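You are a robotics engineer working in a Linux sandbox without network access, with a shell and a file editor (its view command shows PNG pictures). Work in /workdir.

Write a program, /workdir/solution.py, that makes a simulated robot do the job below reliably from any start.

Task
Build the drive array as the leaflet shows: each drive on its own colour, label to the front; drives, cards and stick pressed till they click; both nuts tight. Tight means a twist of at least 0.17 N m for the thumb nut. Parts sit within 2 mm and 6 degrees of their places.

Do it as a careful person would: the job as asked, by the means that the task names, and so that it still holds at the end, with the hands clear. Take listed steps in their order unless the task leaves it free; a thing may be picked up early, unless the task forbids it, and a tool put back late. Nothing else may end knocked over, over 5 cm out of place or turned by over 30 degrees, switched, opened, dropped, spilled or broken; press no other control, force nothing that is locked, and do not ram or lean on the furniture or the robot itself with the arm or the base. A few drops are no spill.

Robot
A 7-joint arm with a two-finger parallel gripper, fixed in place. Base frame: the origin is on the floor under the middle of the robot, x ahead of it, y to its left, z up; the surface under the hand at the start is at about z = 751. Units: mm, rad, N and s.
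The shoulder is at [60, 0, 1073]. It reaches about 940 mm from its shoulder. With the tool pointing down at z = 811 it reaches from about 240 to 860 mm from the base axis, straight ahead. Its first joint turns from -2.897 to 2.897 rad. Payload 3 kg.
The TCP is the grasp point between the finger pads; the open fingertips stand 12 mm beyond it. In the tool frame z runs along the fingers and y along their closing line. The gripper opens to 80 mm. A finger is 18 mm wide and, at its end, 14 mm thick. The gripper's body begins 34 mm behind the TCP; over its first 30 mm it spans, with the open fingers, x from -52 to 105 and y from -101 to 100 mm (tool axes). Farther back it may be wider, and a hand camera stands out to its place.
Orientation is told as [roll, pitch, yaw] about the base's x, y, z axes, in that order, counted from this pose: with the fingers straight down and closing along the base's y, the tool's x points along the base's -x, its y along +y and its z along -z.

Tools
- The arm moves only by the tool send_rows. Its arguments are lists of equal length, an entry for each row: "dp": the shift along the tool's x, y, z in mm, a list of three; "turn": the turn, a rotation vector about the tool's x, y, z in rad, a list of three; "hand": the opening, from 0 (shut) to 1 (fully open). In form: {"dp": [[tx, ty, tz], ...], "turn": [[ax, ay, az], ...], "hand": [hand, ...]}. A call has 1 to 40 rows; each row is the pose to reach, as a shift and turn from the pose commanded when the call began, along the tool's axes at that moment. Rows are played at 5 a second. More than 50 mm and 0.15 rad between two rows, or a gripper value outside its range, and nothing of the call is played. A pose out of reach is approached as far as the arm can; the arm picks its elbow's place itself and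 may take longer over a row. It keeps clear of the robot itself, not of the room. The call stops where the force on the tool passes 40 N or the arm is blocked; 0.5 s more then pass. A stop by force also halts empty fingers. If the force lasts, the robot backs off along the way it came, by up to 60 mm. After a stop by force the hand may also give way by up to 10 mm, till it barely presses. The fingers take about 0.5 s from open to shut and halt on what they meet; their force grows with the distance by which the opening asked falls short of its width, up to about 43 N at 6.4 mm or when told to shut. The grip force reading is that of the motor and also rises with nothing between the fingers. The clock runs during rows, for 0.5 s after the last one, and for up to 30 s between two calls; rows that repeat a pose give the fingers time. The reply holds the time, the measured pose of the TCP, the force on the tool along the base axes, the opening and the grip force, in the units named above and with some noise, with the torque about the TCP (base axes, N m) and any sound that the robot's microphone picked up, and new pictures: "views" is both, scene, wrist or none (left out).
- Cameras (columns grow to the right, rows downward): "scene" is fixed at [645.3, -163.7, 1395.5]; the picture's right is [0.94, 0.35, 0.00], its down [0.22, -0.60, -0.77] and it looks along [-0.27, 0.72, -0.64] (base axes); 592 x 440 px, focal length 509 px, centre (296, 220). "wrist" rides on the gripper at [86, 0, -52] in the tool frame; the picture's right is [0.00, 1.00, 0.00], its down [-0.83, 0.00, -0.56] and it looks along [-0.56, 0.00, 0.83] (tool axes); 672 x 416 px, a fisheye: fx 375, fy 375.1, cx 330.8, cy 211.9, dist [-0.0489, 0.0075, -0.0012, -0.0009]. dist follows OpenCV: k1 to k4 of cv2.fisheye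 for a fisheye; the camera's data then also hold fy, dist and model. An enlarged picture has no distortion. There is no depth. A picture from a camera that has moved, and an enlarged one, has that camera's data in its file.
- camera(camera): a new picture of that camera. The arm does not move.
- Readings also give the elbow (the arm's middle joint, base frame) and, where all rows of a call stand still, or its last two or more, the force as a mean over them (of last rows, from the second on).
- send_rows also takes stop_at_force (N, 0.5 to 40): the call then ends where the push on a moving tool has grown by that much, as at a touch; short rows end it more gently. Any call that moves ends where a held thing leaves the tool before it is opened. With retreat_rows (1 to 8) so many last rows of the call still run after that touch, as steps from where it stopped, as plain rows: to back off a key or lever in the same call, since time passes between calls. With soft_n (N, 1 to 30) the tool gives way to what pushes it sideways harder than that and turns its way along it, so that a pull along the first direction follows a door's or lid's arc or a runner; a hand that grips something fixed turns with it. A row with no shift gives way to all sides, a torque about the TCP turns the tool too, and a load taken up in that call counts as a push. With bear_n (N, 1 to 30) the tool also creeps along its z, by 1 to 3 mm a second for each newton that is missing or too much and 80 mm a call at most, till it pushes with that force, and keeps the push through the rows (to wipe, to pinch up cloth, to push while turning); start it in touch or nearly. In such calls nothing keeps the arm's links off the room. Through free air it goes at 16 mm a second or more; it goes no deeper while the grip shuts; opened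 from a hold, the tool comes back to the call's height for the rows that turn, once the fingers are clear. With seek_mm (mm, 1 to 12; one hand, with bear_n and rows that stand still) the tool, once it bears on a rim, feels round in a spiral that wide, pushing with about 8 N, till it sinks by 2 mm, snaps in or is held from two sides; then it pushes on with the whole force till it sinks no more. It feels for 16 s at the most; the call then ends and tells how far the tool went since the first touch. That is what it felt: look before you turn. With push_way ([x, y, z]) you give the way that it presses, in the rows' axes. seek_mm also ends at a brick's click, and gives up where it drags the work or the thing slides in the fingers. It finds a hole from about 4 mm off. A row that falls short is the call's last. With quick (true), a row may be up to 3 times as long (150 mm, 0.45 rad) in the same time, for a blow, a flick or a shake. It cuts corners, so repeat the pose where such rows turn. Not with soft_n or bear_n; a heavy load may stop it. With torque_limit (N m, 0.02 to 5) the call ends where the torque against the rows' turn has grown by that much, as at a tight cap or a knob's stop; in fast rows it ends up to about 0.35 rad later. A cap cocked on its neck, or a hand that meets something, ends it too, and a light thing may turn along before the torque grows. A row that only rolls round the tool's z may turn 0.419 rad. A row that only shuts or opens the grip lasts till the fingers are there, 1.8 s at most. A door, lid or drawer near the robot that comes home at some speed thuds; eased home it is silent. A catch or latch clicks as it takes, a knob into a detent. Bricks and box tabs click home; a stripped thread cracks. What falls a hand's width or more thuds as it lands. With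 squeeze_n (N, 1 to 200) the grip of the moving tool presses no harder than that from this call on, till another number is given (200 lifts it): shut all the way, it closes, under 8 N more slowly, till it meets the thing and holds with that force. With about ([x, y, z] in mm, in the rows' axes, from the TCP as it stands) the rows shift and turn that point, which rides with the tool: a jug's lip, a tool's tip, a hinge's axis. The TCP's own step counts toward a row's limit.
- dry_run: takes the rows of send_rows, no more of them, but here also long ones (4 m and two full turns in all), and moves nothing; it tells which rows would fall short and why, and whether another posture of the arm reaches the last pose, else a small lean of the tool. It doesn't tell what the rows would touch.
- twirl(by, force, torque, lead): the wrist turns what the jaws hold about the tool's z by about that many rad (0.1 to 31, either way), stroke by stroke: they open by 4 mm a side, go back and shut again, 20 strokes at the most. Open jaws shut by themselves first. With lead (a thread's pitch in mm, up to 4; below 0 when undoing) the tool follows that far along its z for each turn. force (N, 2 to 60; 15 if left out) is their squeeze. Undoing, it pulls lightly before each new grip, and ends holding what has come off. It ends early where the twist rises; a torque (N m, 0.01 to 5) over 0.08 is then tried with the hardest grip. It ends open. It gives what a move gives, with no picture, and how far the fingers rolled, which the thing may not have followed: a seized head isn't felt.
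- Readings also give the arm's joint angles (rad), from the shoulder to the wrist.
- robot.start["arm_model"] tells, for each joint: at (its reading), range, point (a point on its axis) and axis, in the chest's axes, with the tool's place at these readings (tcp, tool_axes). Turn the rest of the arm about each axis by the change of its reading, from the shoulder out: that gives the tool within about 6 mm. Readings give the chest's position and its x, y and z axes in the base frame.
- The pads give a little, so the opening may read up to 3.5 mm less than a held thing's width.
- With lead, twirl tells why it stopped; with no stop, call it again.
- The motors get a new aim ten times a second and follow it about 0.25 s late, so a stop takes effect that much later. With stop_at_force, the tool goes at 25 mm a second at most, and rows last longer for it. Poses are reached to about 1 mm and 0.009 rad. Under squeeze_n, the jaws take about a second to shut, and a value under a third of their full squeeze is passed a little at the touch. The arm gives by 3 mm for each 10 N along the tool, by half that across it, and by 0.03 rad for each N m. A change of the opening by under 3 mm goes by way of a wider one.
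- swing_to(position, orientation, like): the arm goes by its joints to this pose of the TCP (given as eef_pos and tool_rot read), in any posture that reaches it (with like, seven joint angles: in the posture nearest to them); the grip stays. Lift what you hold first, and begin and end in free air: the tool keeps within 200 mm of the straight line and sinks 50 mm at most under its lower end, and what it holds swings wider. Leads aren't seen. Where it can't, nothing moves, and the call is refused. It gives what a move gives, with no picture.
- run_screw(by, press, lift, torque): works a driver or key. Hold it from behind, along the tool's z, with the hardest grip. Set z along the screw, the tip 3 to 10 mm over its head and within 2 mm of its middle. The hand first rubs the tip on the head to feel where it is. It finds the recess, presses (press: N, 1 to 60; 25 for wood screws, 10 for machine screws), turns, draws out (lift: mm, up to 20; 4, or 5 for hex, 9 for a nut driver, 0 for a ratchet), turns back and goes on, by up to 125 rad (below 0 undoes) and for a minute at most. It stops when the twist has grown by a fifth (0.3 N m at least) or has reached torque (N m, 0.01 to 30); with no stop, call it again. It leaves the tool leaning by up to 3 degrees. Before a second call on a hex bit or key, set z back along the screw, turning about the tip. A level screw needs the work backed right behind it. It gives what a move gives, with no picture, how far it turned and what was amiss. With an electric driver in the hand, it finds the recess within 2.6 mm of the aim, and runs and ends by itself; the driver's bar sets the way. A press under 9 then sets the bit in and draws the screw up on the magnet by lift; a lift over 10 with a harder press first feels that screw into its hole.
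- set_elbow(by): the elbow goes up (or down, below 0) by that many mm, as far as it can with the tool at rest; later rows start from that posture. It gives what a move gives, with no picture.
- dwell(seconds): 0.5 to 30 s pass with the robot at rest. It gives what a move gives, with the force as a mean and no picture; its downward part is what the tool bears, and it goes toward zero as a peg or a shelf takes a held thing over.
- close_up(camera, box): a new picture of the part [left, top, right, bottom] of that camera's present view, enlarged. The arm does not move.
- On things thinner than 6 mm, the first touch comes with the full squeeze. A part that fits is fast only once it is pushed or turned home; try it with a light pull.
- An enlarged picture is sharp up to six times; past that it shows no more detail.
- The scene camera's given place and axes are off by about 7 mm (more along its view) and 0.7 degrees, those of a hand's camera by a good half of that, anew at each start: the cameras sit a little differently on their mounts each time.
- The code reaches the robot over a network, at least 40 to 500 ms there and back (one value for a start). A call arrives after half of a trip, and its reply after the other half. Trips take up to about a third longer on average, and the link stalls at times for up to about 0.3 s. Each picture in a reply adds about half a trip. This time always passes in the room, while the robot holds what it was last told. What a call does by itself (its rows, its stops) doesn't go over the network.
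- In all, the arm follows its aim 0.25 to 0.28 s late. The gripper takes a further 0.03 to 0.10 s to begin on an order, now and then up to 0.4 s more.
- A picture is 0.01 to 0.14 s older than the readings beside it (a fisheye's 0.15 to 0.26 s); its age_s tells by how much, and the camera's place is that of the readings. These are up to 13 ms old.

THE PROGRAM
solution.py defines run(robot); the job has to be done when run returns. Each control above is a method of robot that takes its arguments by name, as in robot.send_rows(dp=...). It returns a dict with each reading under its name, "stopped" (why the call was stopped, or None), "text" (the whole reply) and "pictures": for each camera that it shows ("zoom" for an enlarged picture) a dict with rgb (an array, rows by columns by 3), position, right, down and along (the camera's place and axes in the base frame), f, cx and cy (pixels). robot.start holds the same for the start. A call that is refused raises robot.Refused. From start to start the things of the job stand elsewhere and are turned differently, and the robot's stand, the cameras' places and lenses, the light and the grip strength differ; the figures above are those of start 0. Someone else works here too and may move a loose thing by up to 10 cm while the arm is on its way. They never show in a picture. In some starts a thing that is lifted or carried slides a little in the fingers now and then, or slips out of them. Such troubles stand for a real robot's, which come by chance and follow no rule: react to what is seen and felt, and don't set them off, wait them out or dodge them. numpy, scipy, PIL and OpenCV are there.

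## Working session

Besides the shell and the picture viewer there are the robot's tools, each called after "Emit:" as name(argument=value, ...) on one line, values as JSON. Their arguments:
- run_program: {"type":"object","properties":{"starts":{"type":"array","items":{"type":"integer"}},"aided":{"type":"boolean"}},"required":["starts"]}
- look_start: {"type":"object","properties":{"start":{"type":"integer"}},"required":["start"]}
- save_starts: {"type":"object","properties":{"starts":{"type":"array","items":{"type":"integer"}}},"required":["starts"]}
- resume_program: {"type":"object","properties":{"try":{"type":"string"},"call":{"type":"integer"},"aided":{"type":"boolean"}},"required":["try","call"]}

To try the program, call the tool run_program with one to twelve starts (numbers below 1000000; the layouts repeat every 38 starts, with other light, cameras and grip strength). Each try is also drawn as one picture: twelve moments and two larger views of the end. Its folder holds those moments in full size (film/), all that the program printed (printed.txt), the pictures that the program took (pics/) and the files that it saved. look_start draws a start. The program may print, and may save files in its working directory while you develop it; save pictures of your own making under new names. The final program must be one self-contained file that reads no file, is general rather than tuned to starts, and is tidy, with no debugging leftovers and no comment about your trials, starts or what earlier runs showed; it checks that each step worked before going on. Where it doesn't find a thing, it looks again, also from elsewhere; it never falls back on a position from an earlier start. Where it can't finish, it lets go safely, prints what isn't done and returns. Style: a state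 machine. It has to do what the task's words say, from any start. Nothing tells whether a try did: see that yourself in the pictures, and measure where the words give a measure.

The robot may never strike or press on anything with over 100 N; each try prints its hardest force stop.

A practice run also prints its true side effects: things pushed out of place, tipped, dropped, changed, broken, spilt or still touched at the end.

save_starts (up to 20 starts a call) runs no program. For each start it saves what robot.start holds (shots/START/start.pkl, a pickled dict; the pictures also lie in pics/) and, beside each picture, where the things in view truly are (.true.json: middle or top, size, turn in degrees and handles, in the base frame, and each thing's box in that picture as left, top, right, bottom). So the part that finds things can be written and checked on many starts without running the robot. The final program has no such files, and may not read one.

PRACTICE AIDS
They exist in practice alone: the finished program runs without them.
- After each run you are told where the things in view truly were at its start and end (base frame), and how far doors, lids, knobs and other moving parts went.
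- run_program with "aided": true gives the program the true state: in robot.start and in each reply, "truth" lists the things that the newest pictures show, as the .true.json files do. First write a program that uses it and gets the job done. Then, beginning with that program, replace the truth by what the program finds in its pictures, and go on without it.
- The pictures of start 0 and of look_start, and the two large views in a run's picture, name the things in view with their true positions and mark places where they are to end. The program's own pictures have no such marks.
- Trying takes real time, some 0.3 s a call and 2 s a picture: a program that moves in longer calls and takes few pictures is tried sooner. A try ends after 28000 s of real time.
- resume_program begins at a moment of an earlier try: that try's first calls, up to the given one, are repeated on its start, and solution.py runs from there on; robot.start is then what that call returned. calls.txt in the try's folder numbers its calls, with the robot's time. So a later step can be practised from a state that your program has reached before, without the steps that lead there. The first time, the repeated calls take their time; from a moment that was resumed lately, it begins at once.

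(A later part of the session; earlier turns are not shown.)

```bash
cd /workdir && cat src/60_sight.py
```

```text
# ----------------------------------------------------------------------------- what is where

def levelled(pose, z):
    return flat(*pose[:2, 3], z, yaw_of(pose))


def padded(model, pose, margin):
    corners = apply(pose, model.corners)
    return corners + margin * unit(corners - corners.mean(0))


def gap_between(model, A, B):
    """How far the corners of a model move, at most, from one pose to the other."""
    return np.linalg.norm(apply(A, model.corners) - apply(B, model.corners), axis=1).max()


# The face that tells how a part is turned: its normal, and points on it.
FACES = {
    'card': (np.array([1.0, 0, 0]), np.array([(0.9, y, z) for y in range(-12, 13, 3) for z in range(27, 43, 3)])),
    'drive': (np.array([0, -1.0, 0]),
              np.array([(x, -4.7, z) for x in (-24, -21, -18, -5, 0, 5, 18, 21, 24) for z in range(80, 93, 3)])),
}


def face_vote(kind, shades, seen):
    """From 1 if the points show a card's plain red side or a drive's label, to -1 for heat sink or hub."""
    if kind == 'card':
        return np.clip((np.median(shades[seen, 0]) - 0.42) / 0.3, -1, 1)
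    hub = np.abs(FACES[kind][1][:, 0]) < 10
    if min(seen[hub].mean(), seen[~hub].mean()) < 0.4:
        return 0.0
    return np.clip((0.38 - np.median(shades[seen & hub, 2]) + np.median(shades[seen & ~hub, 2])) / 0.3, -1, 1)


# pose: of a part in the tool's axes; sure: whether both cameras show it so; slid: whether it is clearly not as it was
Held = namedtuple('Held', 'pose sure slid')


class Scene:
    """Where the mat, the chassis and the parts are, and the looks that tell it.

    pictures: the last wide ones; sights, marks: the pictures and the fits that calibrate the scene camera.
    """
    SCENE_DOUBT = [6, 6, 6, 10, 10, 10] + [0.02] * 6

    def __init__(self, arm):
        self.arm, self.eyes, self.parts = arm, Eyes(arm), leaflet_parts()
        self.room = self.chassis = None
        self.pictures, self.sights, self.marks, self.surveys = [], [], [], 0

    def others(self, part=None):
        """(model, pose) of the chassis and of all parts in sight but this one."""
        return [(MODELS['chassis'], self.chassis)] + [(p.model, p.pose) for p in self.parts
                                                      if p is not part and p.pose is not None]

    def obstacles(self, part=None):
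        return self.others(part) + [p.holder for p in self.parts if p.holder]

    def free_seats(self, part):
        taken = [p.seat for p in self.parts if p.done and p.kind == part.kind]
        return [self.chassis @ seat @ twin for seat in part.seats
                if all(distance(seat, T) > 5 for T in taken) for twin in part.twins]

    def planner(self, part, grips=None):
        return Planner(self.room, self.obstacles(part), part, grips)

    def free_height(self, part, tool, opening, least):
        """How far above that pose the hand has room all round, and at least that far."""
        relief = Relief(self.room.mat, self.obstacles(part))
        heights = least + np.arange(0, 160, 5.0)
        tools = np.array([raised(tool, h) for h in heights])
        gaps = np.minimum(relief.finger_gap(tools, opening), relief.gaps(tools, BODY_SKIN).min(-1))
        return heights[np.argmax(np.r_[gaps[:-1] > 6, True])]

    def cost_of_order(self, first, second):
        """What the two parts of a step cost the planner if they are set in in this order."""
        seats = self.free_seats(first)
        plan = self.planner(first).plan(first.pose, seats)
        seat = min(seats, key=lambda T: gap_between(first.model, T, plan.end))
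        obstacles = [(model, seat if pose is first.pose else pose) for model, pose in self.obstacles(second)]
        seats = [T for T in self.free_seats(second) if distance(T, seat) > 5]
        return min(plan.cost, 99) + min(Planner(self.room, obstacles, second).plan(second.pose, seats).cost, 50)

    # ------------------------------------------------------------------------- getting about

    def rise(self, outline=HAND_CORNERS):
        """Straight up, till the hand and its load are above everything."""
        top = self.room.aloft(self.arm.aim, outline)
        if distance(self.arm.aim, top) > 4 and not self.arm.feel(top, 8, 15):
            raise Trouble(f'the hand was stopped as it rose ({self.arm.stopped})', 'recover')

    def travel(self, goal, outline=HAND_CORNERS):
        """Straight up, across above everything, and straight down; a drifted elbow is righted high up."""
        arm, room = self.arm, self.room
        self.rise(outline)
        if abs(arm.joints[2]) > 0.4 and arm.feel(raised(arm.aim, 80), 8, 15):
            arm.swing(arm.aim)
        over = room.aloft(goal, outline)
        if not (all(arm.swing(stop) for stop in room.route(arm.aim, over, outline))
                and (distance(over, goal) < 0.5 or arm.feel(goal, 5, 15))):
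            raise Trouble(f'the arm was stopped on its way ({arm.stopped})', 'recover')

    def look_from(self, target, distances, cost):
        """Goes to the viewpoint for which cost(tools, joints, lines of sight) is least."""
        tools, joints = self.room.viewpoints(target, distances)
        if not len(tools):
            tools, joints = self.room.viewpoints(target, range(200, 600, 40), 10)
        if not len(tools):
            raise Trouble('the hand camera cannot be brought over it', 'search')
        now = self.arm.chain.solve(self.arm.aim).joints
        effort = 0.08 * np.abs(joints - now).max(1) + 0.15 * np.abs(joints[:, 3]) + (tools[:, 2, 3] - TABLE) / 1000
        self.travel(tools[np.argmin(cost(tools, joints, tools[:, :3, :3] @ CAMERA_AXES[2]) + effort)])

    def wide_picture(self):
        picture = self.eyes.picture('wrist')
        balance(picture, apply(self.room.mat, lattice(range(-380, 381, 20), range(-170, 171, 20), 0)))
        self.eyes.casts['wrist'] = picture.cast
        return picture

    def close_picture(self, part, pose, margin=8, camera='wrist'):
        return self.eyes.picture(camera, padded(part.model, pose, margin))

    def side_look(self, part, merit, next_tool, margin=15):
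        """A close picture of a part, from where merit(camera) is high and the next tool pose is near."""
        following = self.arm.chain.solve(next_tool).joints
        self.look_from(apply(part.pose, UP * 0.7 * part.model.height), (190, 230, 270, 310), lambda tools, joints, _: (
            0.15 * np.abs(joints - following).max(1) - [merit(self.eyes.lens('wrist', T)) for T in tools]))
        return self.close_picture(part, part.pose, margin)

    def look_at(self, part, next_tool):
        """A close picture whose edges fix the part's place on the table well in every direction."""
        model, others, floor = part.model, self.others(part), self.floor(part.pose)

        def merit(lens):
            edges = Edges(lens, model, part.pose, 0, others, floor)
            J = slopes(edges, part.pose, free_basis(model, part.pose[:3, :3])[:2], model.middle)
            return 0.7 * np.log(np.linalg.eigvalsh(J.T * edges.weight @ J)[0] + 0.3)

        return self.side_look(part, merit, next_tool)

    # ------------------------------------------------------------------------- chassis, mat and cameras

    def orient(self, pictures):
        """Finds the chassis and the mat roughly, in a picture of each camera."""
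        views = [Overview([p], flat(450, 0, TABLE), (900, 1500), 5) for p in pictures.values()]
        score, self.chassis = max((view.find(chassis_template())[0] for view in views), key=lambda found: found[0])
        for camera, picture in pictures.items():
            balance(picture, apply(self.chassis, ring(rounded(310, 190, 0), 10)[0]))
            self.eyes.casts[camera] = picture.cast
        view = Overview(list(pictures.values()), flat(*self.chassis[:3, 3]), (1300, 1300), 10)
        mat = view.find(mat_template())[0][1]
        self.room = Room(self.arm.chain, mat @ flat(yaw=np.pi * (mat[:2, 1] @ mat[:2, 3] > 0)))
        return score > 0.11

    def seek_chassis(self, picture, pose, size):
        """Fits the chassis in a picture, within a patch of that size round the pose."""
        model = MODELS['chassis']
        if size:
            pose = Overview([picture], pose, (size, size), 3).find(chassis_template())[0][1]
        return fit([picture], model, pose, free_basis(model), [14, 14, 8, 10], [4, 4, 4, 4, 2, 2], UP * 20)

    def calibrate_hand_camera(self):
        """Looks at the chassis from all round, to learn its place and how the camera sits."""
        pictures, fits = [], []
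        for k, roll in enumerate(np.linspace(1.6, -3.1, 8)):
            self.look_from(apply(self.chassis, UP * 20), (230, 270, 310, 350), lambda tools, joints, sights: (
                np.abs(joints[:, 5] - roll) + 2 * np.abs(np.arccos(-tools[:, 2, 2]) - 0.6 * (k % 2))))
            pictures.append(self.eyes.picture('wrist', apply(self.chassis, rounded(260, 140, 20))))
            fits.append(self.seek_chassis(pictures[-1], self.chassis, 0 if k else 420))
            if fits[-1].quality < 0.4:
                return False
            self.chassis = levelled(fits[-1].pose, TABLE)
        for _ in range(3):
            self.eyes.mounts['wrist'], self.chassis, misfit = calibrate(
                [(p, MODELS['chassis']) for p in pictures], levelled(self.chassis, self.chassis[2, 3]), fits,
                [4, 4, 4, 10, 10, 10, 20, 20, 20, 20, 0.15, 0.15])
            if misfit < 0.22:
                break
            fits = [self.seek_chassis(picture, self.chassis, 0) for picture in pictures]
        return misfit < 0.35

    def calibrate_scene_camera(self):
        """Learns how the scene camera sits: roughly from the chassis, then from all that has been found."""
        model = MODELS['chassis']
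        self.eyes.mounts['scene'] = np.zeros(6)
        pictures = [self.eyes.picture('scene', padded(model, self.chassis, 10))]
        found = self.seek_chassis(pictures[0], self.chassis, 360)
        if found.quality < 0.4:
            return False
        self.eyes.mounts['scene'] = calibrate([(pictures[0], model)], self.chassis, [found], self.SCENE_DOUBT)[0]
        self.marks = [fit(pictures, Group([(model, self.chassis)]), np.eye(4), free_basis(model)[:2], [], [1, 1])]
        for kinds in (('drive',), ('card', 'filter', 'stick', 'memory')):
            members = [(p.model, p.pose) for p in self.parts if p.kind in kinds and p.pose is not None]
            if members:
                group = Group(members)
                pictures.append(self.eyes.picture('scene', padded(group, np.eye(4), 10)))
                self.marks.append(fit(pictures[-1:], group, np.eye(4), free_basis(group)[:2], [7, 7], [3, 3],
                                      floor=self.room.table + 18))
        self.sights = [(picture, Group(self.others())) for picture in pictures]
        self.eyes.mounts['scene'] = calibrate(self.sights, np.eye(4), self.marks, self.SCENE_DOUBT)[0]
        return True

    def refine_scene_camera(self, part, held, pictures):
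        """Learns more of the scene camera from a part aloft, if the hand camera shows that it has not slid."""
        near, far = pictures
        kept = fit([near], part.model, near.carrier @ held, free_basis(part.model), [], [0.3] * 6)
        if kept.quality > 0.8 and evidence(kept) > 4:
            group = Group([(part.model, kept.pose)])
            found = fit([far], group, np.eye(4), np.c_[far.axes[:2], np.zeros((2, 3))], [4, 4], [3, 3])
            if found.quality > 0.7 and evidence(found) > 8 and found.spread.max() < 0.3:
                self.sights.append((far, group))
                self.marks.append(found)
                self.eyes.mounts['scene'] = calibrate(self.sights, np.eye(4), self.marks, self.SCENE_DOUBT)[0]

    def refit_chassis(self, pictures, about=np.zeros(3), load=()):
        """Corrects the chassis' place, most exactly about a point on it; tells whether it was seen.

        It is sought with all that is built on it, where it was and where its template shows it;
        its own edges then set it right, if enough of them show.
        """
        model, basis = MODELS['chassis'], free_basis(MODELS['chassis'])[:3]
        whole = Group([(model, np.eye(4))] + [(p.model, p.seat) for p in self.parts if p.done])
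        loose = [(p.model, p.pose) for p in self.parts if not p.done and p.pose is not None] + list(load)
        view = Overview(pictures, self.chassis @ flat(yaw=-0.7), (500, 500), 3)
        shown = view.find(chassis_template()._replace(period=1.4))[0][1]
        still, *moved = (fit(pictures, whole, pose, basis, limits, [1, 1, 0.5], about, loose)
                         for pose, limits in ((self.chassis, []), (self.chassis, [3, 3, 2]), (shown, [6, 6, 4])))
        found = max([still] + [f for f in moved if f.quality > still.quality + 0.04 and evidence(f, 0.45) > 10],
                    key=lambda f: f.quality)
        if found.quality < 0.52:
            return False
        self.move_chassis(found.pose)
        bare = fit(pictures, model, self.chassis, basis, [], [0.5, 0.5, 0.25], about, self.others()[1:] + list(load))
        if evidence(bare) > 15:
            self.move_chassis(bare.pose)
        return True

    def check_chassis(self, about, load):
        """Refits the chassis from where the hand is, with the scene camera too if the hand camera shows little."""
        corners = apply(self.chassis, rounded(250, 132, 20))
        near = self.eyes.picture('wrist', corners)
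        plenty = len(Edges(near, MODELS['chassis'], self.chassis, 0, self.others()[1:] + load).points) > 60
        if plenty and self.refit_chassis([near], about, load):
            return True
        far = self.eyes.picture('scene', corners)
        return self.refit_chassis([near, far], about, load) or self.refit_chassis([far], about, load)

    def move_chassis(self, pose):
        self.chassis = pose
        for part in self.parts:
            if part.done:
                part.pose = pose @ part.seat

    def measure_mat(self):
        room, model = self.room, MODELS['mat']
        rough = Overview(self.pictures, room.mat, (940, 520), 4).find(mat_template())[0][1]
        rough = levelled(rough @ flat(yaw=np.pi * (rough[:3, 0] @ room.mat[:3, 0] < 0)), self.chassis[2, 3])
        self.room = Room(room.chain, fit(self.pictures, model, rough, free_basis(model)[:3], [5, 5, 3], [3, 3, 3]).pose)

    def measure_leaflet(self):
        model = MODELS['leaflet']
        found = fit(self.pictures + [self.eyes.picture('scene')], model, self.room.mat @ flat(-60, -260),
                    free_basis(model)[:3], [60, 30, 30], [30, 20, 20], np.zeros(3))
        if found.quality > 0.35:
            self.room.leaflet = found.pose

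    # ------------------------------------------------------------------------- the parts

    def sweep(self):
        """Takes wide pictures all over the mat, each time from other places."""
        mat, side = self.room.mat, (-1) ** self.surveys
        self.pictures = []
        for x, y in ((-300, 0), (-160, 90), (-100, -90), (50, 90), (150, -90), (290, 90), (330, -90)):
            self.look_from(apply(mat, (x + 25 * (self.surveys % 3), side * y, 0)), (320, 360), lambda tools, _, sights: (
                np.arccos(np.clip(-sights[:, 2], -1, 1)) + 0.5 * np.abs(tools[:, :3, 1] @ mat[:3, 1])))
            self.pictures.append(self.wide_picture())
        self.surveys += 1

    def take_stock(self):
        """Brings the places of all loose parts up to date with the wide pictures."""
        for part in self.parts:
            if not part.done and part.pose is not None and self.fit_loose(part, self.pictures, part.pose, 2).quality < 0.45:
                part.lose()
        self.detect([p for p in self.parts if p.pose is None])

    def in_holder(self, pose):
        return upright(pose) and pose[2, 3] > self.room.table + 3

    def floor(self, pose):
        """How much of a part's foot is out of sight: little on the table, more in a holder."""
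        return 11 if self.in_holder(pose) else 1 if upright(pose) else -1

    def fit_loose(self, part, pictures, pose, reach):
        """Fits a part that rests on the table or in its holder, or else leans in some way."""
        model, others, floor = part.model, self.others(part), self.floor(pose)
        basis, lean = free_basis(model, pose[:3, :3]), 1.5 if floor > 1 else 0.4
        limits = [reach, reach, min(reach, 3)] if part.turns or not upright(pose) else [reach, reach]
        found = fit(pictures, model, pose, basis, limits, [2, 2, 2, 0.3, lean, lean], others=others, floor=floor)
        top = UP * model.height if upright(pose) else model.middle
        overhang = apply(inverse(self.room.mat), found.pose[:3, 3])[0] - TABLE_END
        if upright(pose) and overhang > 2:
            turn = found.pose[:3, :3].T @ self.room.mat[:3, 1] * overhang / model.height
            leaning = found.pose @ frame(top, rot(turn)) @ frame(-top)
            return fit(pictures, model, leaning, basis, [2, 2], [1, 1, 1, 0.3, 0.7, 0.7], top, others, floor)
        if 0.25 < found.quality < 0.7:
            tipped = fit(pictures, model, found.pose, basis[[4, 5, 3, 0, 1, 2]], [5, 5, 2], [2, 2, 1, 1, 1, 1],
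                         top, others, floor)
            if tipped.quality > found.quality + 0.15:
                return tipped
        return found

    def open_to(self, part, points):
        """Which points lie on the table, and not where the part has been sought in vain."""
        x, y, _ = np.moveaxis(apply(inverse(self.room.mat), points), -1, 0)
        allowed = (np.abs(x) < MAT[0] / 2 + 25) & (y > -MAT[1] / 2 - 60) & (y < MAT[1] / 2 + 25)
        for miss in part.misses:
            allowed &= np.linalg.norm((points - miss)[..., :2], axis=-1) > 25
        return allowed & (self.room.wall_gap(points) > 0)

    def beside(self, points, things):
        """Which points lie neither under nor over the (model, pose) pairs."""
        return np.all([solid.gap(apply(inverse(pose), points * [1, 1, 0] + UP * apply(pose, solid.middle))) > 5
                       for model, pose in things for solid in model.solids[:2]], axis=0)

    def detect(self, parts):
        """Looks for the parts in the wide pictures, as they rest on the table, the most distinct ones first."""
        view = Overview(self.pictures, self.room.mat, MAT + 120, 1.6)
        points = apply(self.room.mat, view.grid)
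        for part in sorted(parts, key=lambda p: p.colour in ('white', 'black', 'steel')):
            allowed, best = self.open_to(part, points) & self.beside(points, self.others(part)), 0.06
            for rest in part.likely_rests():
                period = 2 * np.pi if part.kind == 'comb' or not upright(rest) else np.pi if part.turns else 1e-3
                for score, spot in view.find(part_template(part.model, part.colours, rest, period), 4, allowed=allowed):
                    found = self.fit_loose(part, self.pictures, spot @ rest, 3)
                    if found.quality > 0.45 and score * found.quality ** 2 > best:
                        best, part.pose = score * found.quality ** 2, found.pose
            if part.pose is not None:
                part.facing = 0.0
                self.settle_facing(part, self.pictures)
                if self.in_holder(part.pose) and part.holder is None:
                    part.holder = part.holder_at(part.pose)

    def guess(self, part):
        """Puts a lost part where the wide pictures show a patch of its colour that nothing else accounts for."""
        view, best = Overview(self.pictures, self.room.mat, MAT + 120, 3), 0.0
        width = part.model.solids[part.colours.index(part.colour)].half.mean() / view.step
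        same = [(p.model, p.pose) for p in self.parts if p.colour == part.colour and p.pose is not None]
        for z in (4, 12, 20, 28, 36, 48, 70, 100, 135):
            points, like = apply(self.room.mat, view.grid + UP * z), view.colour_map(z, part.colour)
            score = cv2.GaussianBlur(like, (0, 0), 0.5 * width) - cv2.GaussianBlur(like, (0, 0), 2 * width)
            score *= self.open_to(part, points) & self.beside(points, same)
            if z > 40:
                score *= ~self.beside(points, self.others(part))
            if part.last is not None:
                score /= 1 + (np.linalg.norm((points - part.last[:3, 3])[..., :2], axis=-1) / 300) ** 2
            if score.max() > best:
                best, part.pose = score.max(), frame(points.reshape(-1, 3)[score.argmax()] - part.model.middle)

    def study(self, part):
        """Looks at a part from three sides, to tell how it lies and which way round."""
        pictures, model, others = [], part.model, self.others(part)
        middle = apply(part.pose, model.middle)

        def merit(lens):
            way = unit(lens.eye - middle)
            apart = min([np.linalg.norm(way - unit(p.eye - middle)) for p in pictures] + [1.0])
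            return 2 * apart - way[2] + 2 * lens.shows(apply(part.pose, model.corners), others).mean()

        def settled(pose):
            basis = free_basis(model, pose[:3, :3])
            return refit(pictures, fit(pictures, model, pose, basis, [], [1.5] * 6, others=others), model, basis, others=others)

        while len(pictures) < 3:
            pictures.append(self.side_look(part, merit, self.arm.aim, 40))
        best = max(map(settled, [part.pose, *Hunt(pictures, part, self.room.table).find(middle, 8)]), key=evidence)
        turned = [settled(best.pose @ turned_over(model, turn)) for turn in np.pi * np.eye(3)]
        best = max([best] + turned, key=lambda f: evidence(f) + 4 * upright(f.pose))
        if best.quality < 0.55:
            part.pose, part.misses = None, part.misses + [middle]
            raise Trouble('it is not where it was sought', 'search')
        part.pose, part.strayed, part.facing, part.misses = part.alike(best.pose)[0], False, 0.0, []
        self.settle_facing(part, pictures)

    def settle_facing(self, part, pictures):
        """Adds up what tells how a card or drive is turned, and turns its pose round if need be."""
        if part.kind not in FACES:
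            return
        (normal, points), others = FACES[part.kind], self.others(part)
        for (sign, pose), picture in itertools.product(((1, part.pose), (-1, part.pose @ flat(yaw=np.pi))), pictures):
            world = apply(pose, points)
            seen = picture.shows(world, others)
            slant = unit(picture.eye - world.mean(0)) @ pose[:3, :3] @ normal
            if slant > 0.2 and seen.mean() > 0.4:
                shades = shade(sample(picture.rgb, picture.project(world))) - picture.cast
                part.facing += sign * min(slant / 0.35, 1) * face_vote(part.kind, shades, seen)
        if part.facing < 0:
            part.pose, part.facing = part.pose @ flat(yaw=np.pi), -part.facing

    def look_at_face(self, part, slant):
        (normal, points), others = FACES[part.kind], self.others(part)
        probes = np.vstack([apply(part.pose @ flat(yaw=yaw), points[::4]) for yaw in (0, np.pi)])

        def merit(lens):
            return 2 * lens.shows(probes, others).mean() - 3 * abs(abs(lens.axes[2] @ part.pose[:3, :3] @ normal) - slant)

        self.settle_facing(part, [self.side_look(part, merit, self.arm.aim)])

    def showing_pose(self, part, held, tool, outline):
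        """The tool pose, raised, turned and shifted so that the scene camera sees the held part from its side."""
        room, pivot = self.room, apply(tool @ held, part.model.middle)
        spots = [pivot] + [p for p in pivot + circle(240, 0)[::2]
                           if (np.abs(apply(inverse(room.mat), p)[:2]) < MAT / 2 - 60).all()]
        best, best_score = room.aloft(tool, outline), -np.inf
        for spot, angle in itertools.product(spots, np.radians(range(-90, 91, 15))):
            turned = room.aloft(flat(*spot, angle) @ flat(*-pivot) @ tool, outline)
            effort = 0.06 * abs(angle) + 0.04 * bool(angle) + 0.15 * (spot is not pivot)
            posture, gap = room.margin(turned, outline)
            if posture.slack > 0 and gap > (20 if effort else 0) and 0.75 - effort > best_score:
                lens, pose = self.eyes.lens('scene', turned), turned @ held
                points = apply(pose, part.model.seen_edges(apply(inverse(pose), lens.eye))[0])
                slant = abs(unit(lens.eye - turned[:3, 3]) @ turned[:3, 1])
                score = lens.shows(points).mean() * (0.25 + min(slant, 0.5)) - effort
                if score > best_score:
                    best, best_score = turned, score
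        return best

    def held_pictures(self, part, held):
        corners = np.vstack([padded(part.model, raised(self.arm.pose @ held, -slide), 8) for slide in (0, 20)])
        return [self.eyes.picture(camera, corners) for camera in ('wrist', 'scene')]

    def fit_held(self, part, held, pictures, pivots):
        """How the part is Held; it is sought where it was, and where it may have slid or pivoted to."""
        model, tool, pad = part.model, pictures[0].carrier, apply(inverse(held), PAD)
        across, none = held[1, :3], np.zeros(3)
        down = unit(np.cross(across, np.cross(across, (tool @ held)[2, :3])))
        along, turn = np.cross(across, down), 1 / np.linalg.norm(model.corners - pad, axis=1).max()
        basis = np.array([np.r_[down, none], np.r_[along, none], np.r_[none, across * turn],
                          np.r_[across, none], np.r_[none, along * turn], np.r_[none, down * turn]])
        starts = [(slide, 0, pivot / turn) for slide in range(0, 29, 7) for pivot in pivots]
        starts += [(0, shift, 0) for shift in (8, -8, 16, -16) if any(pivots)]
        tries = [(none, [], 0.5), (none, [1.5] * 3, 1)] + [(np.array(start), [4] * 3, 1) for start in starts]
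        kept, near, *far = (fit(pictures, model, twisted(tool @ held, basis[:3], start, pad), basis, limits,
                                [doubt] * 3 + [0.4, 0.3, 0.3], pad, self.others(part)) for start, limits, doubt in tries)
        found = max(far, key=lambda f: f.quality)
        if found.quality < 0.75 and any(pivots):
            found = refit(pictures, found, model, basis, pad, self.others(part))
        if found.quality < max(near.quality + 0.15, 0.55):
            found = near
        slid = (kept.quality < min(found.quality - 0.2, 0.5) and evidence(found) > 10
                and gap_between(model, found.pose, tool @ held) > 1.8)
        views = sum(len(e.points) > 12 for e in found.edges)
        return Held(inverse(tool) @ found.pose, found.quality > 0.6 and views == 2, slid)

    def fit_seated(self, part, seat, heights):
        """Fits of a part over its seat, one near each of the heights."""
        corners = np.vstack([padded(part.model, raised(seat, h), 8) for h in heights])
        pictures = [self.eyes.picture(camera, corners) for camera in ('wrist', 'scene')]
        basis = free_basis(part.model)[[3, 0, 1, 2, 4, 5]]
        return [fit(pictures, part.model, raised(seat, h), basis, [1.5], [1, 0.5, 0.5, 0.5, 0.7, 0.7],
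                    others=self.others(part), floor=min(part.entry, 12) * (part.kind != 'nut')) for h in heights]
```

```bash
cd /workdir && cat src/55_parts.py
```

```text
# ----------------------------------------------------------------------------- parts and grips

# A way to grip: across the part's x (axis 0) or y (axis 1), whose faces are `width` apart, `length`
# long and reach from `low` up to `top`; they lie `middle` off the part's origin.
Jaws = namedtuple('Jaws', 'axis width length low top cost middle', defaults=(0.0, 0.0))

# turns, flips: how many turns about z (0: any) and about x leave it the same; sides: on which it may
# come to lie; lifted: how high its holder keeps it; entry: how far it slides into its seat; early: how
# far above the seat it may be let go; click: whether it is pressed home; weight: in N.
Kind = namedtuple('Kind', 'turns flips sides lifted entry early click weight jaws')
KINDS = {
    'battery': Kind(2, 1, 'yxz', 0, 8, 4, False, 0.5, [Jaws(0, 17.8, 28, 2, 41.5), Jaws(1, 33.5, 12, 2, 41.5, 0.1)]),
    'memory': Kind(2, 1, 'x', 6, 5, 0, True, 0.1, [Jaws(0, 4, 64, 8, 29), Jaws(1, 68, 1.4, 8, 30, 0.5)]),
    'card': Kind(1, 1, 'xX', 6, 8, 4, True, 0.5, [Jaws(0, 1.6, 91.7, 10, 64)]),
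    'filter': Kind(2, 4, 'x', 6, 10, 6, False, 0.2, [Jaws(0, 6, 59.7, 10, 60), Jaws(1, 59.7, 6, 10, 60, 0.1)]),
    'stick': Kind(2, 1, 'yx', 6, 11, 4, True, 0.1, [Jaws(1, 8, 13, 14, 47), Jaws(0, 18, 3, 14, 47, 0.2)]),
    'fan': Kind(2, 4, 'x', 0, 10, 6, False, 0.8, [Jaws(1, 59.7, 24.8, 2, 60), Jaws(0, 24.8, 59.7, 2, 60, 0.2)]),
    'comb': Kind(1, 1, 'yYxXz', 0, 134, 28, False, 1.05, [Jaws(0, 20, 96, 2, 60, middle=2.3)]),
    'sleeve': Kind(0, 2, 'y', 0, 74, 16, False, 0.3, [Jaws(0, 15, 1, 2, 57)]),
    'drive': Kind(1, 1, 'y', 6, 54, 10, True, 1.1, [Jaws(0, 69.8, 9.2, 60, 110), Jaws(1, 9.6, 69.8, 60, 110, 0.2)]),
    'plate': Kind(2, 1, '', 0, 17, 0, False, 1.4, [Jaws(0, 14, 58, 4, 19.5)]),
    'nut': Kind(0, 1, 'yz', 0, 13, 0, False, 0.4, [Jaws(0, 24, 1, 10, 20)]),
}
ON_POSTS, SWAYING = ('comb', 'sleeve', 'plate', 'nut'), ('memory', 'drive')

# The quarter turns that bring the side along an axis (a capital: against it) down.
SIDES = {'x': (0, 1, 0), 'X': (0, -1, 0), 'y': (-1, 0, 0), 'Y': (1, 0, 0), 'z': (2, 0, 0)}

PAD, TIP = np.array([0.0, 0.0, 3.0]), np.array([0.0, 0.0, 12.0])
TIPS = rounded(18.4, 0, 12)
PAD_POINTS = np.array([(x, 0, z) for x in range(-8, 9, 2) for z in range(-5, 12, 2)])
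LEANS = np.radians([0, 7, -7, 14, -14, 21, -21, 28, -28, 36, -36, 45, -45, 55, -55, 65, -65])

# hold: the tool's pose in the part's frame
Grip = namedtuple('Grip', 'hold width cost')


@functools.lru_cache(None)
def hand_skin(opening):
    """Points on the fingers and on the near side of the gripper's body."""
    finger = FINGER_SKIN[::3] + [0, opening / 2, 0]
    return np.vstack([BODY_SKIN[BODY_SKIN[:, 2] > -70], finger, finger * [1, -1, 1]])


def hold_at(pad, across, approach):
    R = np.c_[np.cross(across, approach), across, approach]
    return frame(pad - R @ PAD, R)


def hand_fits(model, hold, width):
    """Whether the hand, holding the part like that, touches it with nothing but its pads."""
    pads = apply(hold, PAD_POINTS + [[(0, width / 2, 0)], [(0, -width / 2, 0)]])
    return (min(solid.gap(pads).min() for solid in model.solids) > -0.7
            and min(solid.gap(apply(hold, hand_skin(width + 6))).min() for solid in model.solids) > 1)


@functools.lru_cache(None)
def grips_of(kind):
    """All firm grips on an upright part; the cost grows with lean, leverage and a small or shallow hold."""
    grips = []
    for jaws in KINDS[kind].jaws:
        across = np.eye(3)[jaws.axis]
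        along = np.cross(UP, across)
        reach = jaws.length / 2 - 4
        offsets = spaced(0, reach, 11) if reach > 2 else {'drive': [0, 3, 6.5], 'sleeve': [0, 3, 6.5, 8.5]}.get(kind, [0])
        depths = [d for d in (24, 16, 8, 4.5, 1) if jaws.top - d > jaws.low]
        sides = (1, -1) if KINDS[kind].turns == 1 else (1,)
        for side, offset, lean, depth in itertools.product(sides, np.unique([offsets, np.negative(offsets)]),
                                                           LEANS, depths):
            hold = hold_at(across * jaws.middle + along * offset + UP * (jaws.top - depth),
                           side * across, rot(across * lean) @ -UP)
            pad = apply(hold, PAD_POINTS)
            on = (np.abs(pad @ along) < jaws.length / 2 + 0.6) & (pad[:, 2] > jaws.low) & (pad[:, 2] < jaws.top)
            share = on.mean() * 18 / min(max(jaws.length, 2), 18)
            if share > 0.3 and hand_fits(MODELS[kind], hold, jaws.width):
                leverage = abs(offset) / (12 if reach <= 2 else 40)
                slight = 2 * max(0.9 - share, 0) ** 2 + ((22 - depth) ** 2 - (22 - depths[0]) ** 2) / 250
                grips.append(Grip(hold, jaws.width, jaws.cost + 0.8 * abs(lean) + lean ** 2 + leverage + slight))
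    return grips


@functools.lru_cache(None)
def grips_all_round(kind):
    """Grips on a fallen part; some take it with just the corner of the pads that comes down to the table."""
    model, grips = MODELS[kind], []
    low, high = model.corners.min(0), model.corners.max(0)
    fine = PAD + np.array([(x, 0, z) for x, z in itertools.product(np.arange(-8.75, 9, 0.5), repeat=2)])
    for solid, axis, angle in itertools.product(model.solids, range(3), np.radians(np.arange(0, 360, 7.5))):
        width, inplane = 2 * solid.half[axis], [(axis + 1) % 3, (axis + 2) % 3]
        if not 5 < width < 72 or (axis == 1 and not KINDS[kind].turns):
            continue
        face = np.maximum(solid.half - np.array([solid.corner, solid.corner, solid.bevel]) * (0.3 if axis == 2 else 1), 0.7)
        corner = 9.2 * (abs(np.sin(angle)) + abs(np.cos(angle))) + 0.4
        across, approach = np.eye(3)[axis], np.zeros(3)
        approach[inplane] = np.cos(angle), np.sin(angle)
        places = [{*solid.middle[k] + spaced(-1, 1, 10 / face[k]) * max(face[k] - 5, 0), low[k] + corner, high[k] - corner,
                   *(s.middle[k] - s.half[k] - corner - 0.2 for s in model.solids if s is not solid)} for k in inplane]
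        for place, side in itertools.product(itertools.product(*places), (1, -1)):
            pad = solid.middle.copy()
            pad[inplane] = place
            hold = hold_at(pad, side * across, approach)
            area = (np.abs(apply(hold, fine) - solid.middle) <= face).all(1).sum() / 4
            if area > 3 + 10 * (KINDS[kind].weight > 0.15) and hand_fits(model, hold, width):
                leverage = KINDS[kind].weight * np.linalg.norm(pad - model.middle) / 60
                grips.append(Grip(hold, width, 8 / np.sqrt(area) + leverage))
    return grips


@functools.lru_cache(None)
def presses_of(kind):
    """All ways to set the shut fingers' tips on the top of a kind of part."""
    model, presses = MODELS[kind], []
    top = max(model.solids, key=lambda solid: solid.middle[2] + solid.half[2])
    long = np.eye(3)[top.half[:2].argmax()]
    for yaw, lean, shift, offset in itertools.product(np.arange(24) * np.pi / 12, np.radians([0, 10, -10, 20, -20]),
                                                      (0, 5, -5), (0, 0.3, -0.3, 0.6, -0.6)):
        R = rot(UP * yaw) @ rot([0, lean, 0]) @ TOOL_DOWN
        touch = TIP + [9 * np.sign(-R[2, 0]) if lean else shift, 0, 0]
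        hold = frame(top.middle + (UP + offset * long) * top.half - R @ touch, R)
        seam = abs(R[:, 0] @ long) if top.half.min() < 3 else 0
        gap = min(solid.gap(apply(hold, hand_skin(0))).min() for solid in model.solids)
        if not (lean and shift) and seam < 0.9 and gap > -0.5:
            presses.append(Grip(hold, 0.0, 2 * abs(lean) + abs(shift) / 25 + 1.5 * abs(offset) + seam / 3))
    return presses


def turned_over(model, turn):
    """That turn about the middle of the box that holds the model."""
    middle = (model.corners.min(0) + model.corners.max(0)) / 2
    return frame(middle, rot(turn)) @ frame(-middle)


def lying(model, side):
    """The model's pose as it lies on that side, over the origin."""
    R = rot(np.pi / 2 * np.array(SIDES[side]))
    corners = model.corners @ R.T
    return frame(-np.r_[(corners.min(0) + corners.max(0))[:2] / 2, corners[:, 2].min()], R)


class Thing:
    """A part, with its step in the leaflet and the seats (in the chassis' frame) that it may take.

    rests: its poses on a bare table; strayed: whether it has been lost from sight, and so may have fallen;
    last: where it was seen before that; misses: the spots where it has been sought in vain since.
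    """

    def __init__(self, step, name, kind, colours, seats):
        self.step, self.name, self.kind, self.colours, self.seats = step, name, kind, colours, seats
        self.model, self.colour = MODELS[kind], next(filter(None, colours))
        self.turns, self.flips, sides, self.lifted, self.entry, self.early, self.click, self.weight, _ = KINDS[kind]
        self.rests = [np.eye(4)] * (kind not in ('card', 'memory')) + [lying(self.model, side) for side in sides]
        self.pose = self.seat = self.holder = self.last = None
        self.done, self.strayed, self.parked, self.facing, self.misses = False, False, 0, 0.0, []

    def lose(self):
        self.last, self.pose, self.strayed = self.last if self.pose is None else self.pose, None, True

    def alike(self, pose):
        """The poses, but for turns about its z, in which it is the same; the most upright one first."""
        turns = np.arange(self.flips) * 2 * np.pi / self.flips
        return sorted((pose @ turned_over(self.model, (a, 0, 0)) for a in turns), key=lambda T: -T[2, 2])

    def likely_rests(self):
        """Upright as it has stood; once it has strayed, also on its sides."""
        stood = [flat(z=self.lifted * (not self.parked))]
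        return stood + [T for T in self.rests if self.strayed and not np.allclose(T, stood[0])]

    def regrips(self, pose):
        """How often the hand has to turn it, from that pose, till it stands."""
        level = any(abs(pose[2, jaws.axis]) < 0.5 for jaws in KINDS[self.kind].jaws)
        return 0 if upright(pose) else 1 if pose[2, 2] > -0.5 and (level or not self.turns) else 2

    @property
    def twins(self):
        """The turns about its z after which it is the same."""
        count = self.turns or 24
        return np.array([flat(yaw=2 * np.pi * k / count) for k in range(count)])

    def holder_at(self, pose):
        """(model, pose) of the plate and the slot that it stands in."""
        x, y = 2 * self.model.solids[0].half[:2]
        solids = [Solid(x + 50, y + 40, -self.lifted, 0), Solid(x + 6, y + 6, 0, 10)]
        return Model(solids), flat(*pose[:3, 3], yaw_of(pose))


def leaflet_parts():
    """The parts in the leaflet's order."""
    def posts(z):
        return [flat(-POST_X, 0, z), flat(POST_X, 0, z, np.pi)]

    def drives(step, *colours):
        return [Thing(step, f'{c} drive', 'drive', [None, c], [flat(0, BAYS[c], 20)]) for c in colours]

    def pair(step, name, kind, colour, z):
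        return [Thing(step, f'{n} {name}', kind, [colour], posts(BOARD + z)) for n in ('first', 'second')]

    return [Thing(2, 'purple battery', 'battery', ['purple'], [flat(-107.3, -37.6, BOARD)]),
            Thing(2, 'memory card', 'memory', ['teal'], [flat(-108, 24, BOARD)]),
            Thing(3, 'red controller card', 'card', ['crimson'], [flat(-72, 0, BOARD)]),
            Thing(4, 'dust filter', 'filter', ['white'], [flat(110.4, 14.5, BOARD)]),
            Thing(4, 'orange stick', 'stick', ['orange'], [flat(95, -48, BOARD)]),
            Thing(5, 'fan', 'fan', ['black'], [flat(79.5, 14.5, BOARD)]),
            *pair(6, 'comb', 'comb', 'white', 0), *pair(7, 'sleeve', 'sleeve', 'steel', 60),
            *drives(8, 'green', 'blue'), *drives(9, 'yellow', 'red'),
            Thing(10, 'top plate', 'plate', ['steel', 'black'], [flat(0, 0, BOARD + 117)]),
            *pair(11, 'thumb nut', 'nut', 'brass', 121)]


# start, end: the part's poses when the fingers have shut and when they open; openings: of the
# fingers there; seated: whether the end is at its seat
Plan = namedtuple('Plan', 'cost grip start end openings seated')

# For each grip: the least cost of taking or leaving the part, and the pose and the opening for it.
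Choice = namedtuple('Choice', 'cost pose opening')


class Planner:
    """Chooses a grip that the hand has room for where a part is and where it goes."""
    TAKE, LEAVE, TURN = {14: 0, 9: 0.15, 5.5: 0.5}, {8: 0, 5.5: 0.15, 3.5: 0.5}, {60: 0, 45: 0, 30: 0}

    def __init__(self, room, obstacles, part, grips=None):
        self.room, self.obstacles, self.part = room, obstacles, part
        self.relief = Relief(room.mat, obstacles)
        self.grips = grips or (grips_of if upright(part.pose) else grips_all_round)(part.kind)
        self.holds = np.array([grip.hold for grip in self.grips])
        self.widths = np.array([grip.width for grip in self.grips])
        self.costs = np.array([grip.cost for grip in self.grips])

    def reach_costs(self, tools, rise):
        """The cost of tool poses, and of the ways straight up from them, to the arm and at the walls."""
        lifted = np.stack([tools] * 3)
        lifted[..., 2, 3] += np.array([0, rise / 2, rise])[:, None]
        posture, gap = self.room.margin(lifted, hand_corners(self.widths.max() + 10))
        q = posture.joints
        cost = (3 * np.maximum(1.1 - q[..., 2], 0) + np.maximum(np.abs(q[..., 3]) - 0.6, 0)
                + 2 * np.maximum(0.45 - q[..., 4], 0) + 3 * np.maximum(0.1 - posture.slack, 0)
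                + np.maximum(1 - gap / 25, 0) + np.maximum(1 - gap / 5, 0))
        return np.where((posture.slack > 0) & (gap > 0), cost, np.inf).max(0), posture.balls[0]

    def feasible(self, pose):
        """Which grips on the part at that pose point downward, close about level and keep above the table."""
        rows, floor = pose[2] @ self.holds, min(self.room.table, apply(pose, self.part.model.corners)[:, 2].min())
        body, tips = ((rows[:, :3] @ points.T).min(1) + rows[:, 3] - floor for points in (BODY_CORNERS, TIPS))
        return (rows[:, 2] < -0.2) & (np.abs(rows[:, 1]) < (0.2 if upright(pose) else 0.5)) & (body > 1.6) & (tips > 0.3)

    def choose(self, poses, spares, usable=True, surcharge=0.0, best=None):
        """The Choice among poses of the part, for the grips that are usable; spares: {mm of opening: cost}."""
        count = len(self.grips)
        best = best or Choice(np.full(count, np.inf), np.stack([np.eye(4)] * count), np.zeros(count))
        for pose in poses:
            k = np.flatnonzero(usable & (best.cost > surcharge + 0.05) & self.feasible(pose))
            if not len(k):
                continue
            cost, balls = self.reach_costs(pose @ self.holds[k], self.room.table + self.room.ABOVE_ALL - pose[2, 3])
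            cost += 3 * np.abs(self.holds[k, :3, 1] @ pose[2, :3])
            k, cost, balls = (v[cost + surcharge < best.cost[k]] for v in (k, cost + surcharge, balls))
            tools = pose @ self.holds[k]
            gap = self.relief.body_gap(tools, balls)
            k, tools, cost = (v[gap > 2.5] for v in (k, tools, cost + np.maximum(1 - gap / 10, 0)))
            for spare, extra in spares.items():
                opening = np.minimum(self.widths[k] + spare, 80)
                gap = self.relief.finger_gap(tools, opening)
                total = np.where(gap > 0.9, cost + extra + 1.5 * np.maximum(1 - gap / 4, 0), np.inf)
                better = total < best.cost[k]
                best.cost[k[better]], best.pose[k[better]], best.opening[k[better]] = total[better], pose, opening[better]
        return best

    def take(self, pose, usable=True):
        """The Choice for taking the part; a comb may be turned on the spot by the fingers as they shut."""
        part = self.part
        poses = np.vstack([T @ part.twins for T in ([pose] if upright(pose) else part.alike(pose))])
        best = self.choose(poses, self.TAKE, usable)
        if part.kind == 'comb' and upright(pose) and (best.cost + self.costs).min() > 2.5:
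            beside = Planner(self.room, self.obstacles + [(part.model, pose)], part)
            for way, pivot in itertools.product((1, -1), (0, 22, -22)):
                near = np.abs(self.holds[:, 1] @ np.r_[PAD, 1] - pivot) < 12
                for angle in np.radians(np.arange(10, 61 - abs(pivot) / 2.2, 10)):
                    turned = pose @ flat(0, pivot, 0, way * angle) @ flat(0, -pivot)
                    drawn = shifted(turned, UP + self.room.off_wall(part.model, turned))
                    if self.relief.gaps(drawn, part.model.points).min() < 3:
                        break
                    beside.choose([turned], self.TURN, near, 2 + angle + abs(pivot) / 30, best)
        return best

    def leave(self, seats, usable=True):
        """The Choice for leaving the part at one of the seats, or in its guide a little above it."""
        part, best = self.part, None
        for early in np.unique(np.minimum(np.arange(0, 30, 4), part.early)):
            surcharge = 0.3 * bool(early) + early / 18
            best = self.choose([raised(seat, early) for seat in seats], self.LEAVE, usable, surcharge, best)
        return best

    def join(self, take, leave, seated):
        total = self.costs + take.cost + leave.cost
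        k = total.argmin()
        return Plan(total[k], self.grips[k], take.pose[k], leave.pose[k], (take.opening[k], leave.opening[k]), seated)

    def cheapest(self, costs, count=40):
        total = self.costs + costs
        return total <= min(np.sort(total)[:count][-1], 99)

    def free_spots(self):
        """Poses on the mat, in easy reach, with the most room round them."""
        points = apply(self.room.mat, lattice(range(-320, 241, 20), range(-120, 141, 20), 0))
        around = np.vstack([circle(d, 1) for d in (1, 60, 120, 170)])
        room = np.minimum(self.relief.gaps(np.eye(4), points[:, None] + around), 30)
        awkward = np.abs(np.linalg.norm((points - self.room.chain.shoulder)[:, :2], axis=1) - 500)
        score = room.mean(1) - np.maximum(awkward - 60, 0) / 15 - 100 * (room[:, :32].min(1) < 28)
        spots = []
        while len(spots) < 3 and score.max() > -50:
            spots.append(flat(*points[score.argmax()]))
            score[np.linalg.norm(points - spots[-1][:3, 3], axis=1) < 90] = -100
        return spots

    def stands(self, rest):
        """The ways to set the part on a free spot in that rest, each with its twins."""
        twins = self.part.twins if upright(rest) else np.eye(4)[None]
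        yaws = np.arange(0, 2 * np.pi / len(twins) - 0.01, np.pi / 6)
        return [spot @ flat(yaw=yaw) @ rest @ twins for spot in self.free_spots() for yaw in yaws]

    def to_rest(self, take):
        """The Plan to a free spot: upright if the grips allow, else such that the next grip can turn it further."""
        part, best = self.part, self.join(take, take._replace(cost=np.inf), False)
        for rest in part.rests:
            further = np.any([self.feasible(raised(T, self.room.table + 1)) for T in part.rests + part.seats
                              if part.regrips(T) < part.regrips(rest)], axis=0)
            usable = self.cheapest(np.where(self.feasible(raised(rest, self.room.table)), take.cost, np.inf), 200)
            for poses in self.stands(rest) if usable.any() and best.cost > 4 * part.regrips(rest) else ():
                plan = self.join(take, self.choose(poses, self.TAKE, usable), False)
                cost = plan.cost + 4 * part.regrips(rest)
                if cost < best.cost and not upright(rest):
                    cost += min((self.costs + self.take(plan.end, further).cost).min(), 50)
                if cost < best.cost:
                    best = plan._replace(cost=cost)
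        return best

    def plan(self, pose, seats):
        """The cheapest Plan: to a seat, or to a free spot from where another grip takes it there."""
        part, take = self.part, self.take(pose)
        if not upright(pose):
            seated, parked = self.join(take, self.leave(seats, np.isfinite(take.cost)), True), self.to_rest(take)
            if seated.cost + 4 < parked.cost + 2 * part.parked or parked.cost > 50:
                return seated
            return parked
        leave = self.leave(seats)
        best = self.join(take, leave, True)
        if part.turns == 1 and angle_between(best.start, pose) > 0.1:
            best = best._replace(cost=np.inf)
        detour = 1.5 + 2 * bool(part.holder) + 2 * part.parked
        least = (self.costs + take.cost).min() + (self.costs + leave.cost).min() + self.costs.min() + detour
        if best.cost > least and upright(part.rests[0]):
            first, second = self.cheapest(take.cost), self.cheapest(leave.cost)
            for poses in self.stands(part.rests[0]):
                there = self.join(take, self.choose(poses, self.TAKE, first), False)
                if there.cost < best.cost:
                    cost = there.cost + self.join(self.choose(poses, self.TAKE, second), leave, True).cost + detour
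                    if cost < best.cost:
                        best = there._replace(cost=cost)
        return best

    def onward(self, seats):
        """The Plan for the part as it is held: to one of the seats if that can be, else to a free spot."""
        held = Choice(np.zeros(1), np.eye(4)[None], np.full(1, 80.0))
        plan = self.join(held, self.leave(seats), True)
        return plan if np.isfinite(plan.cost) else self.to_rest(held)
```

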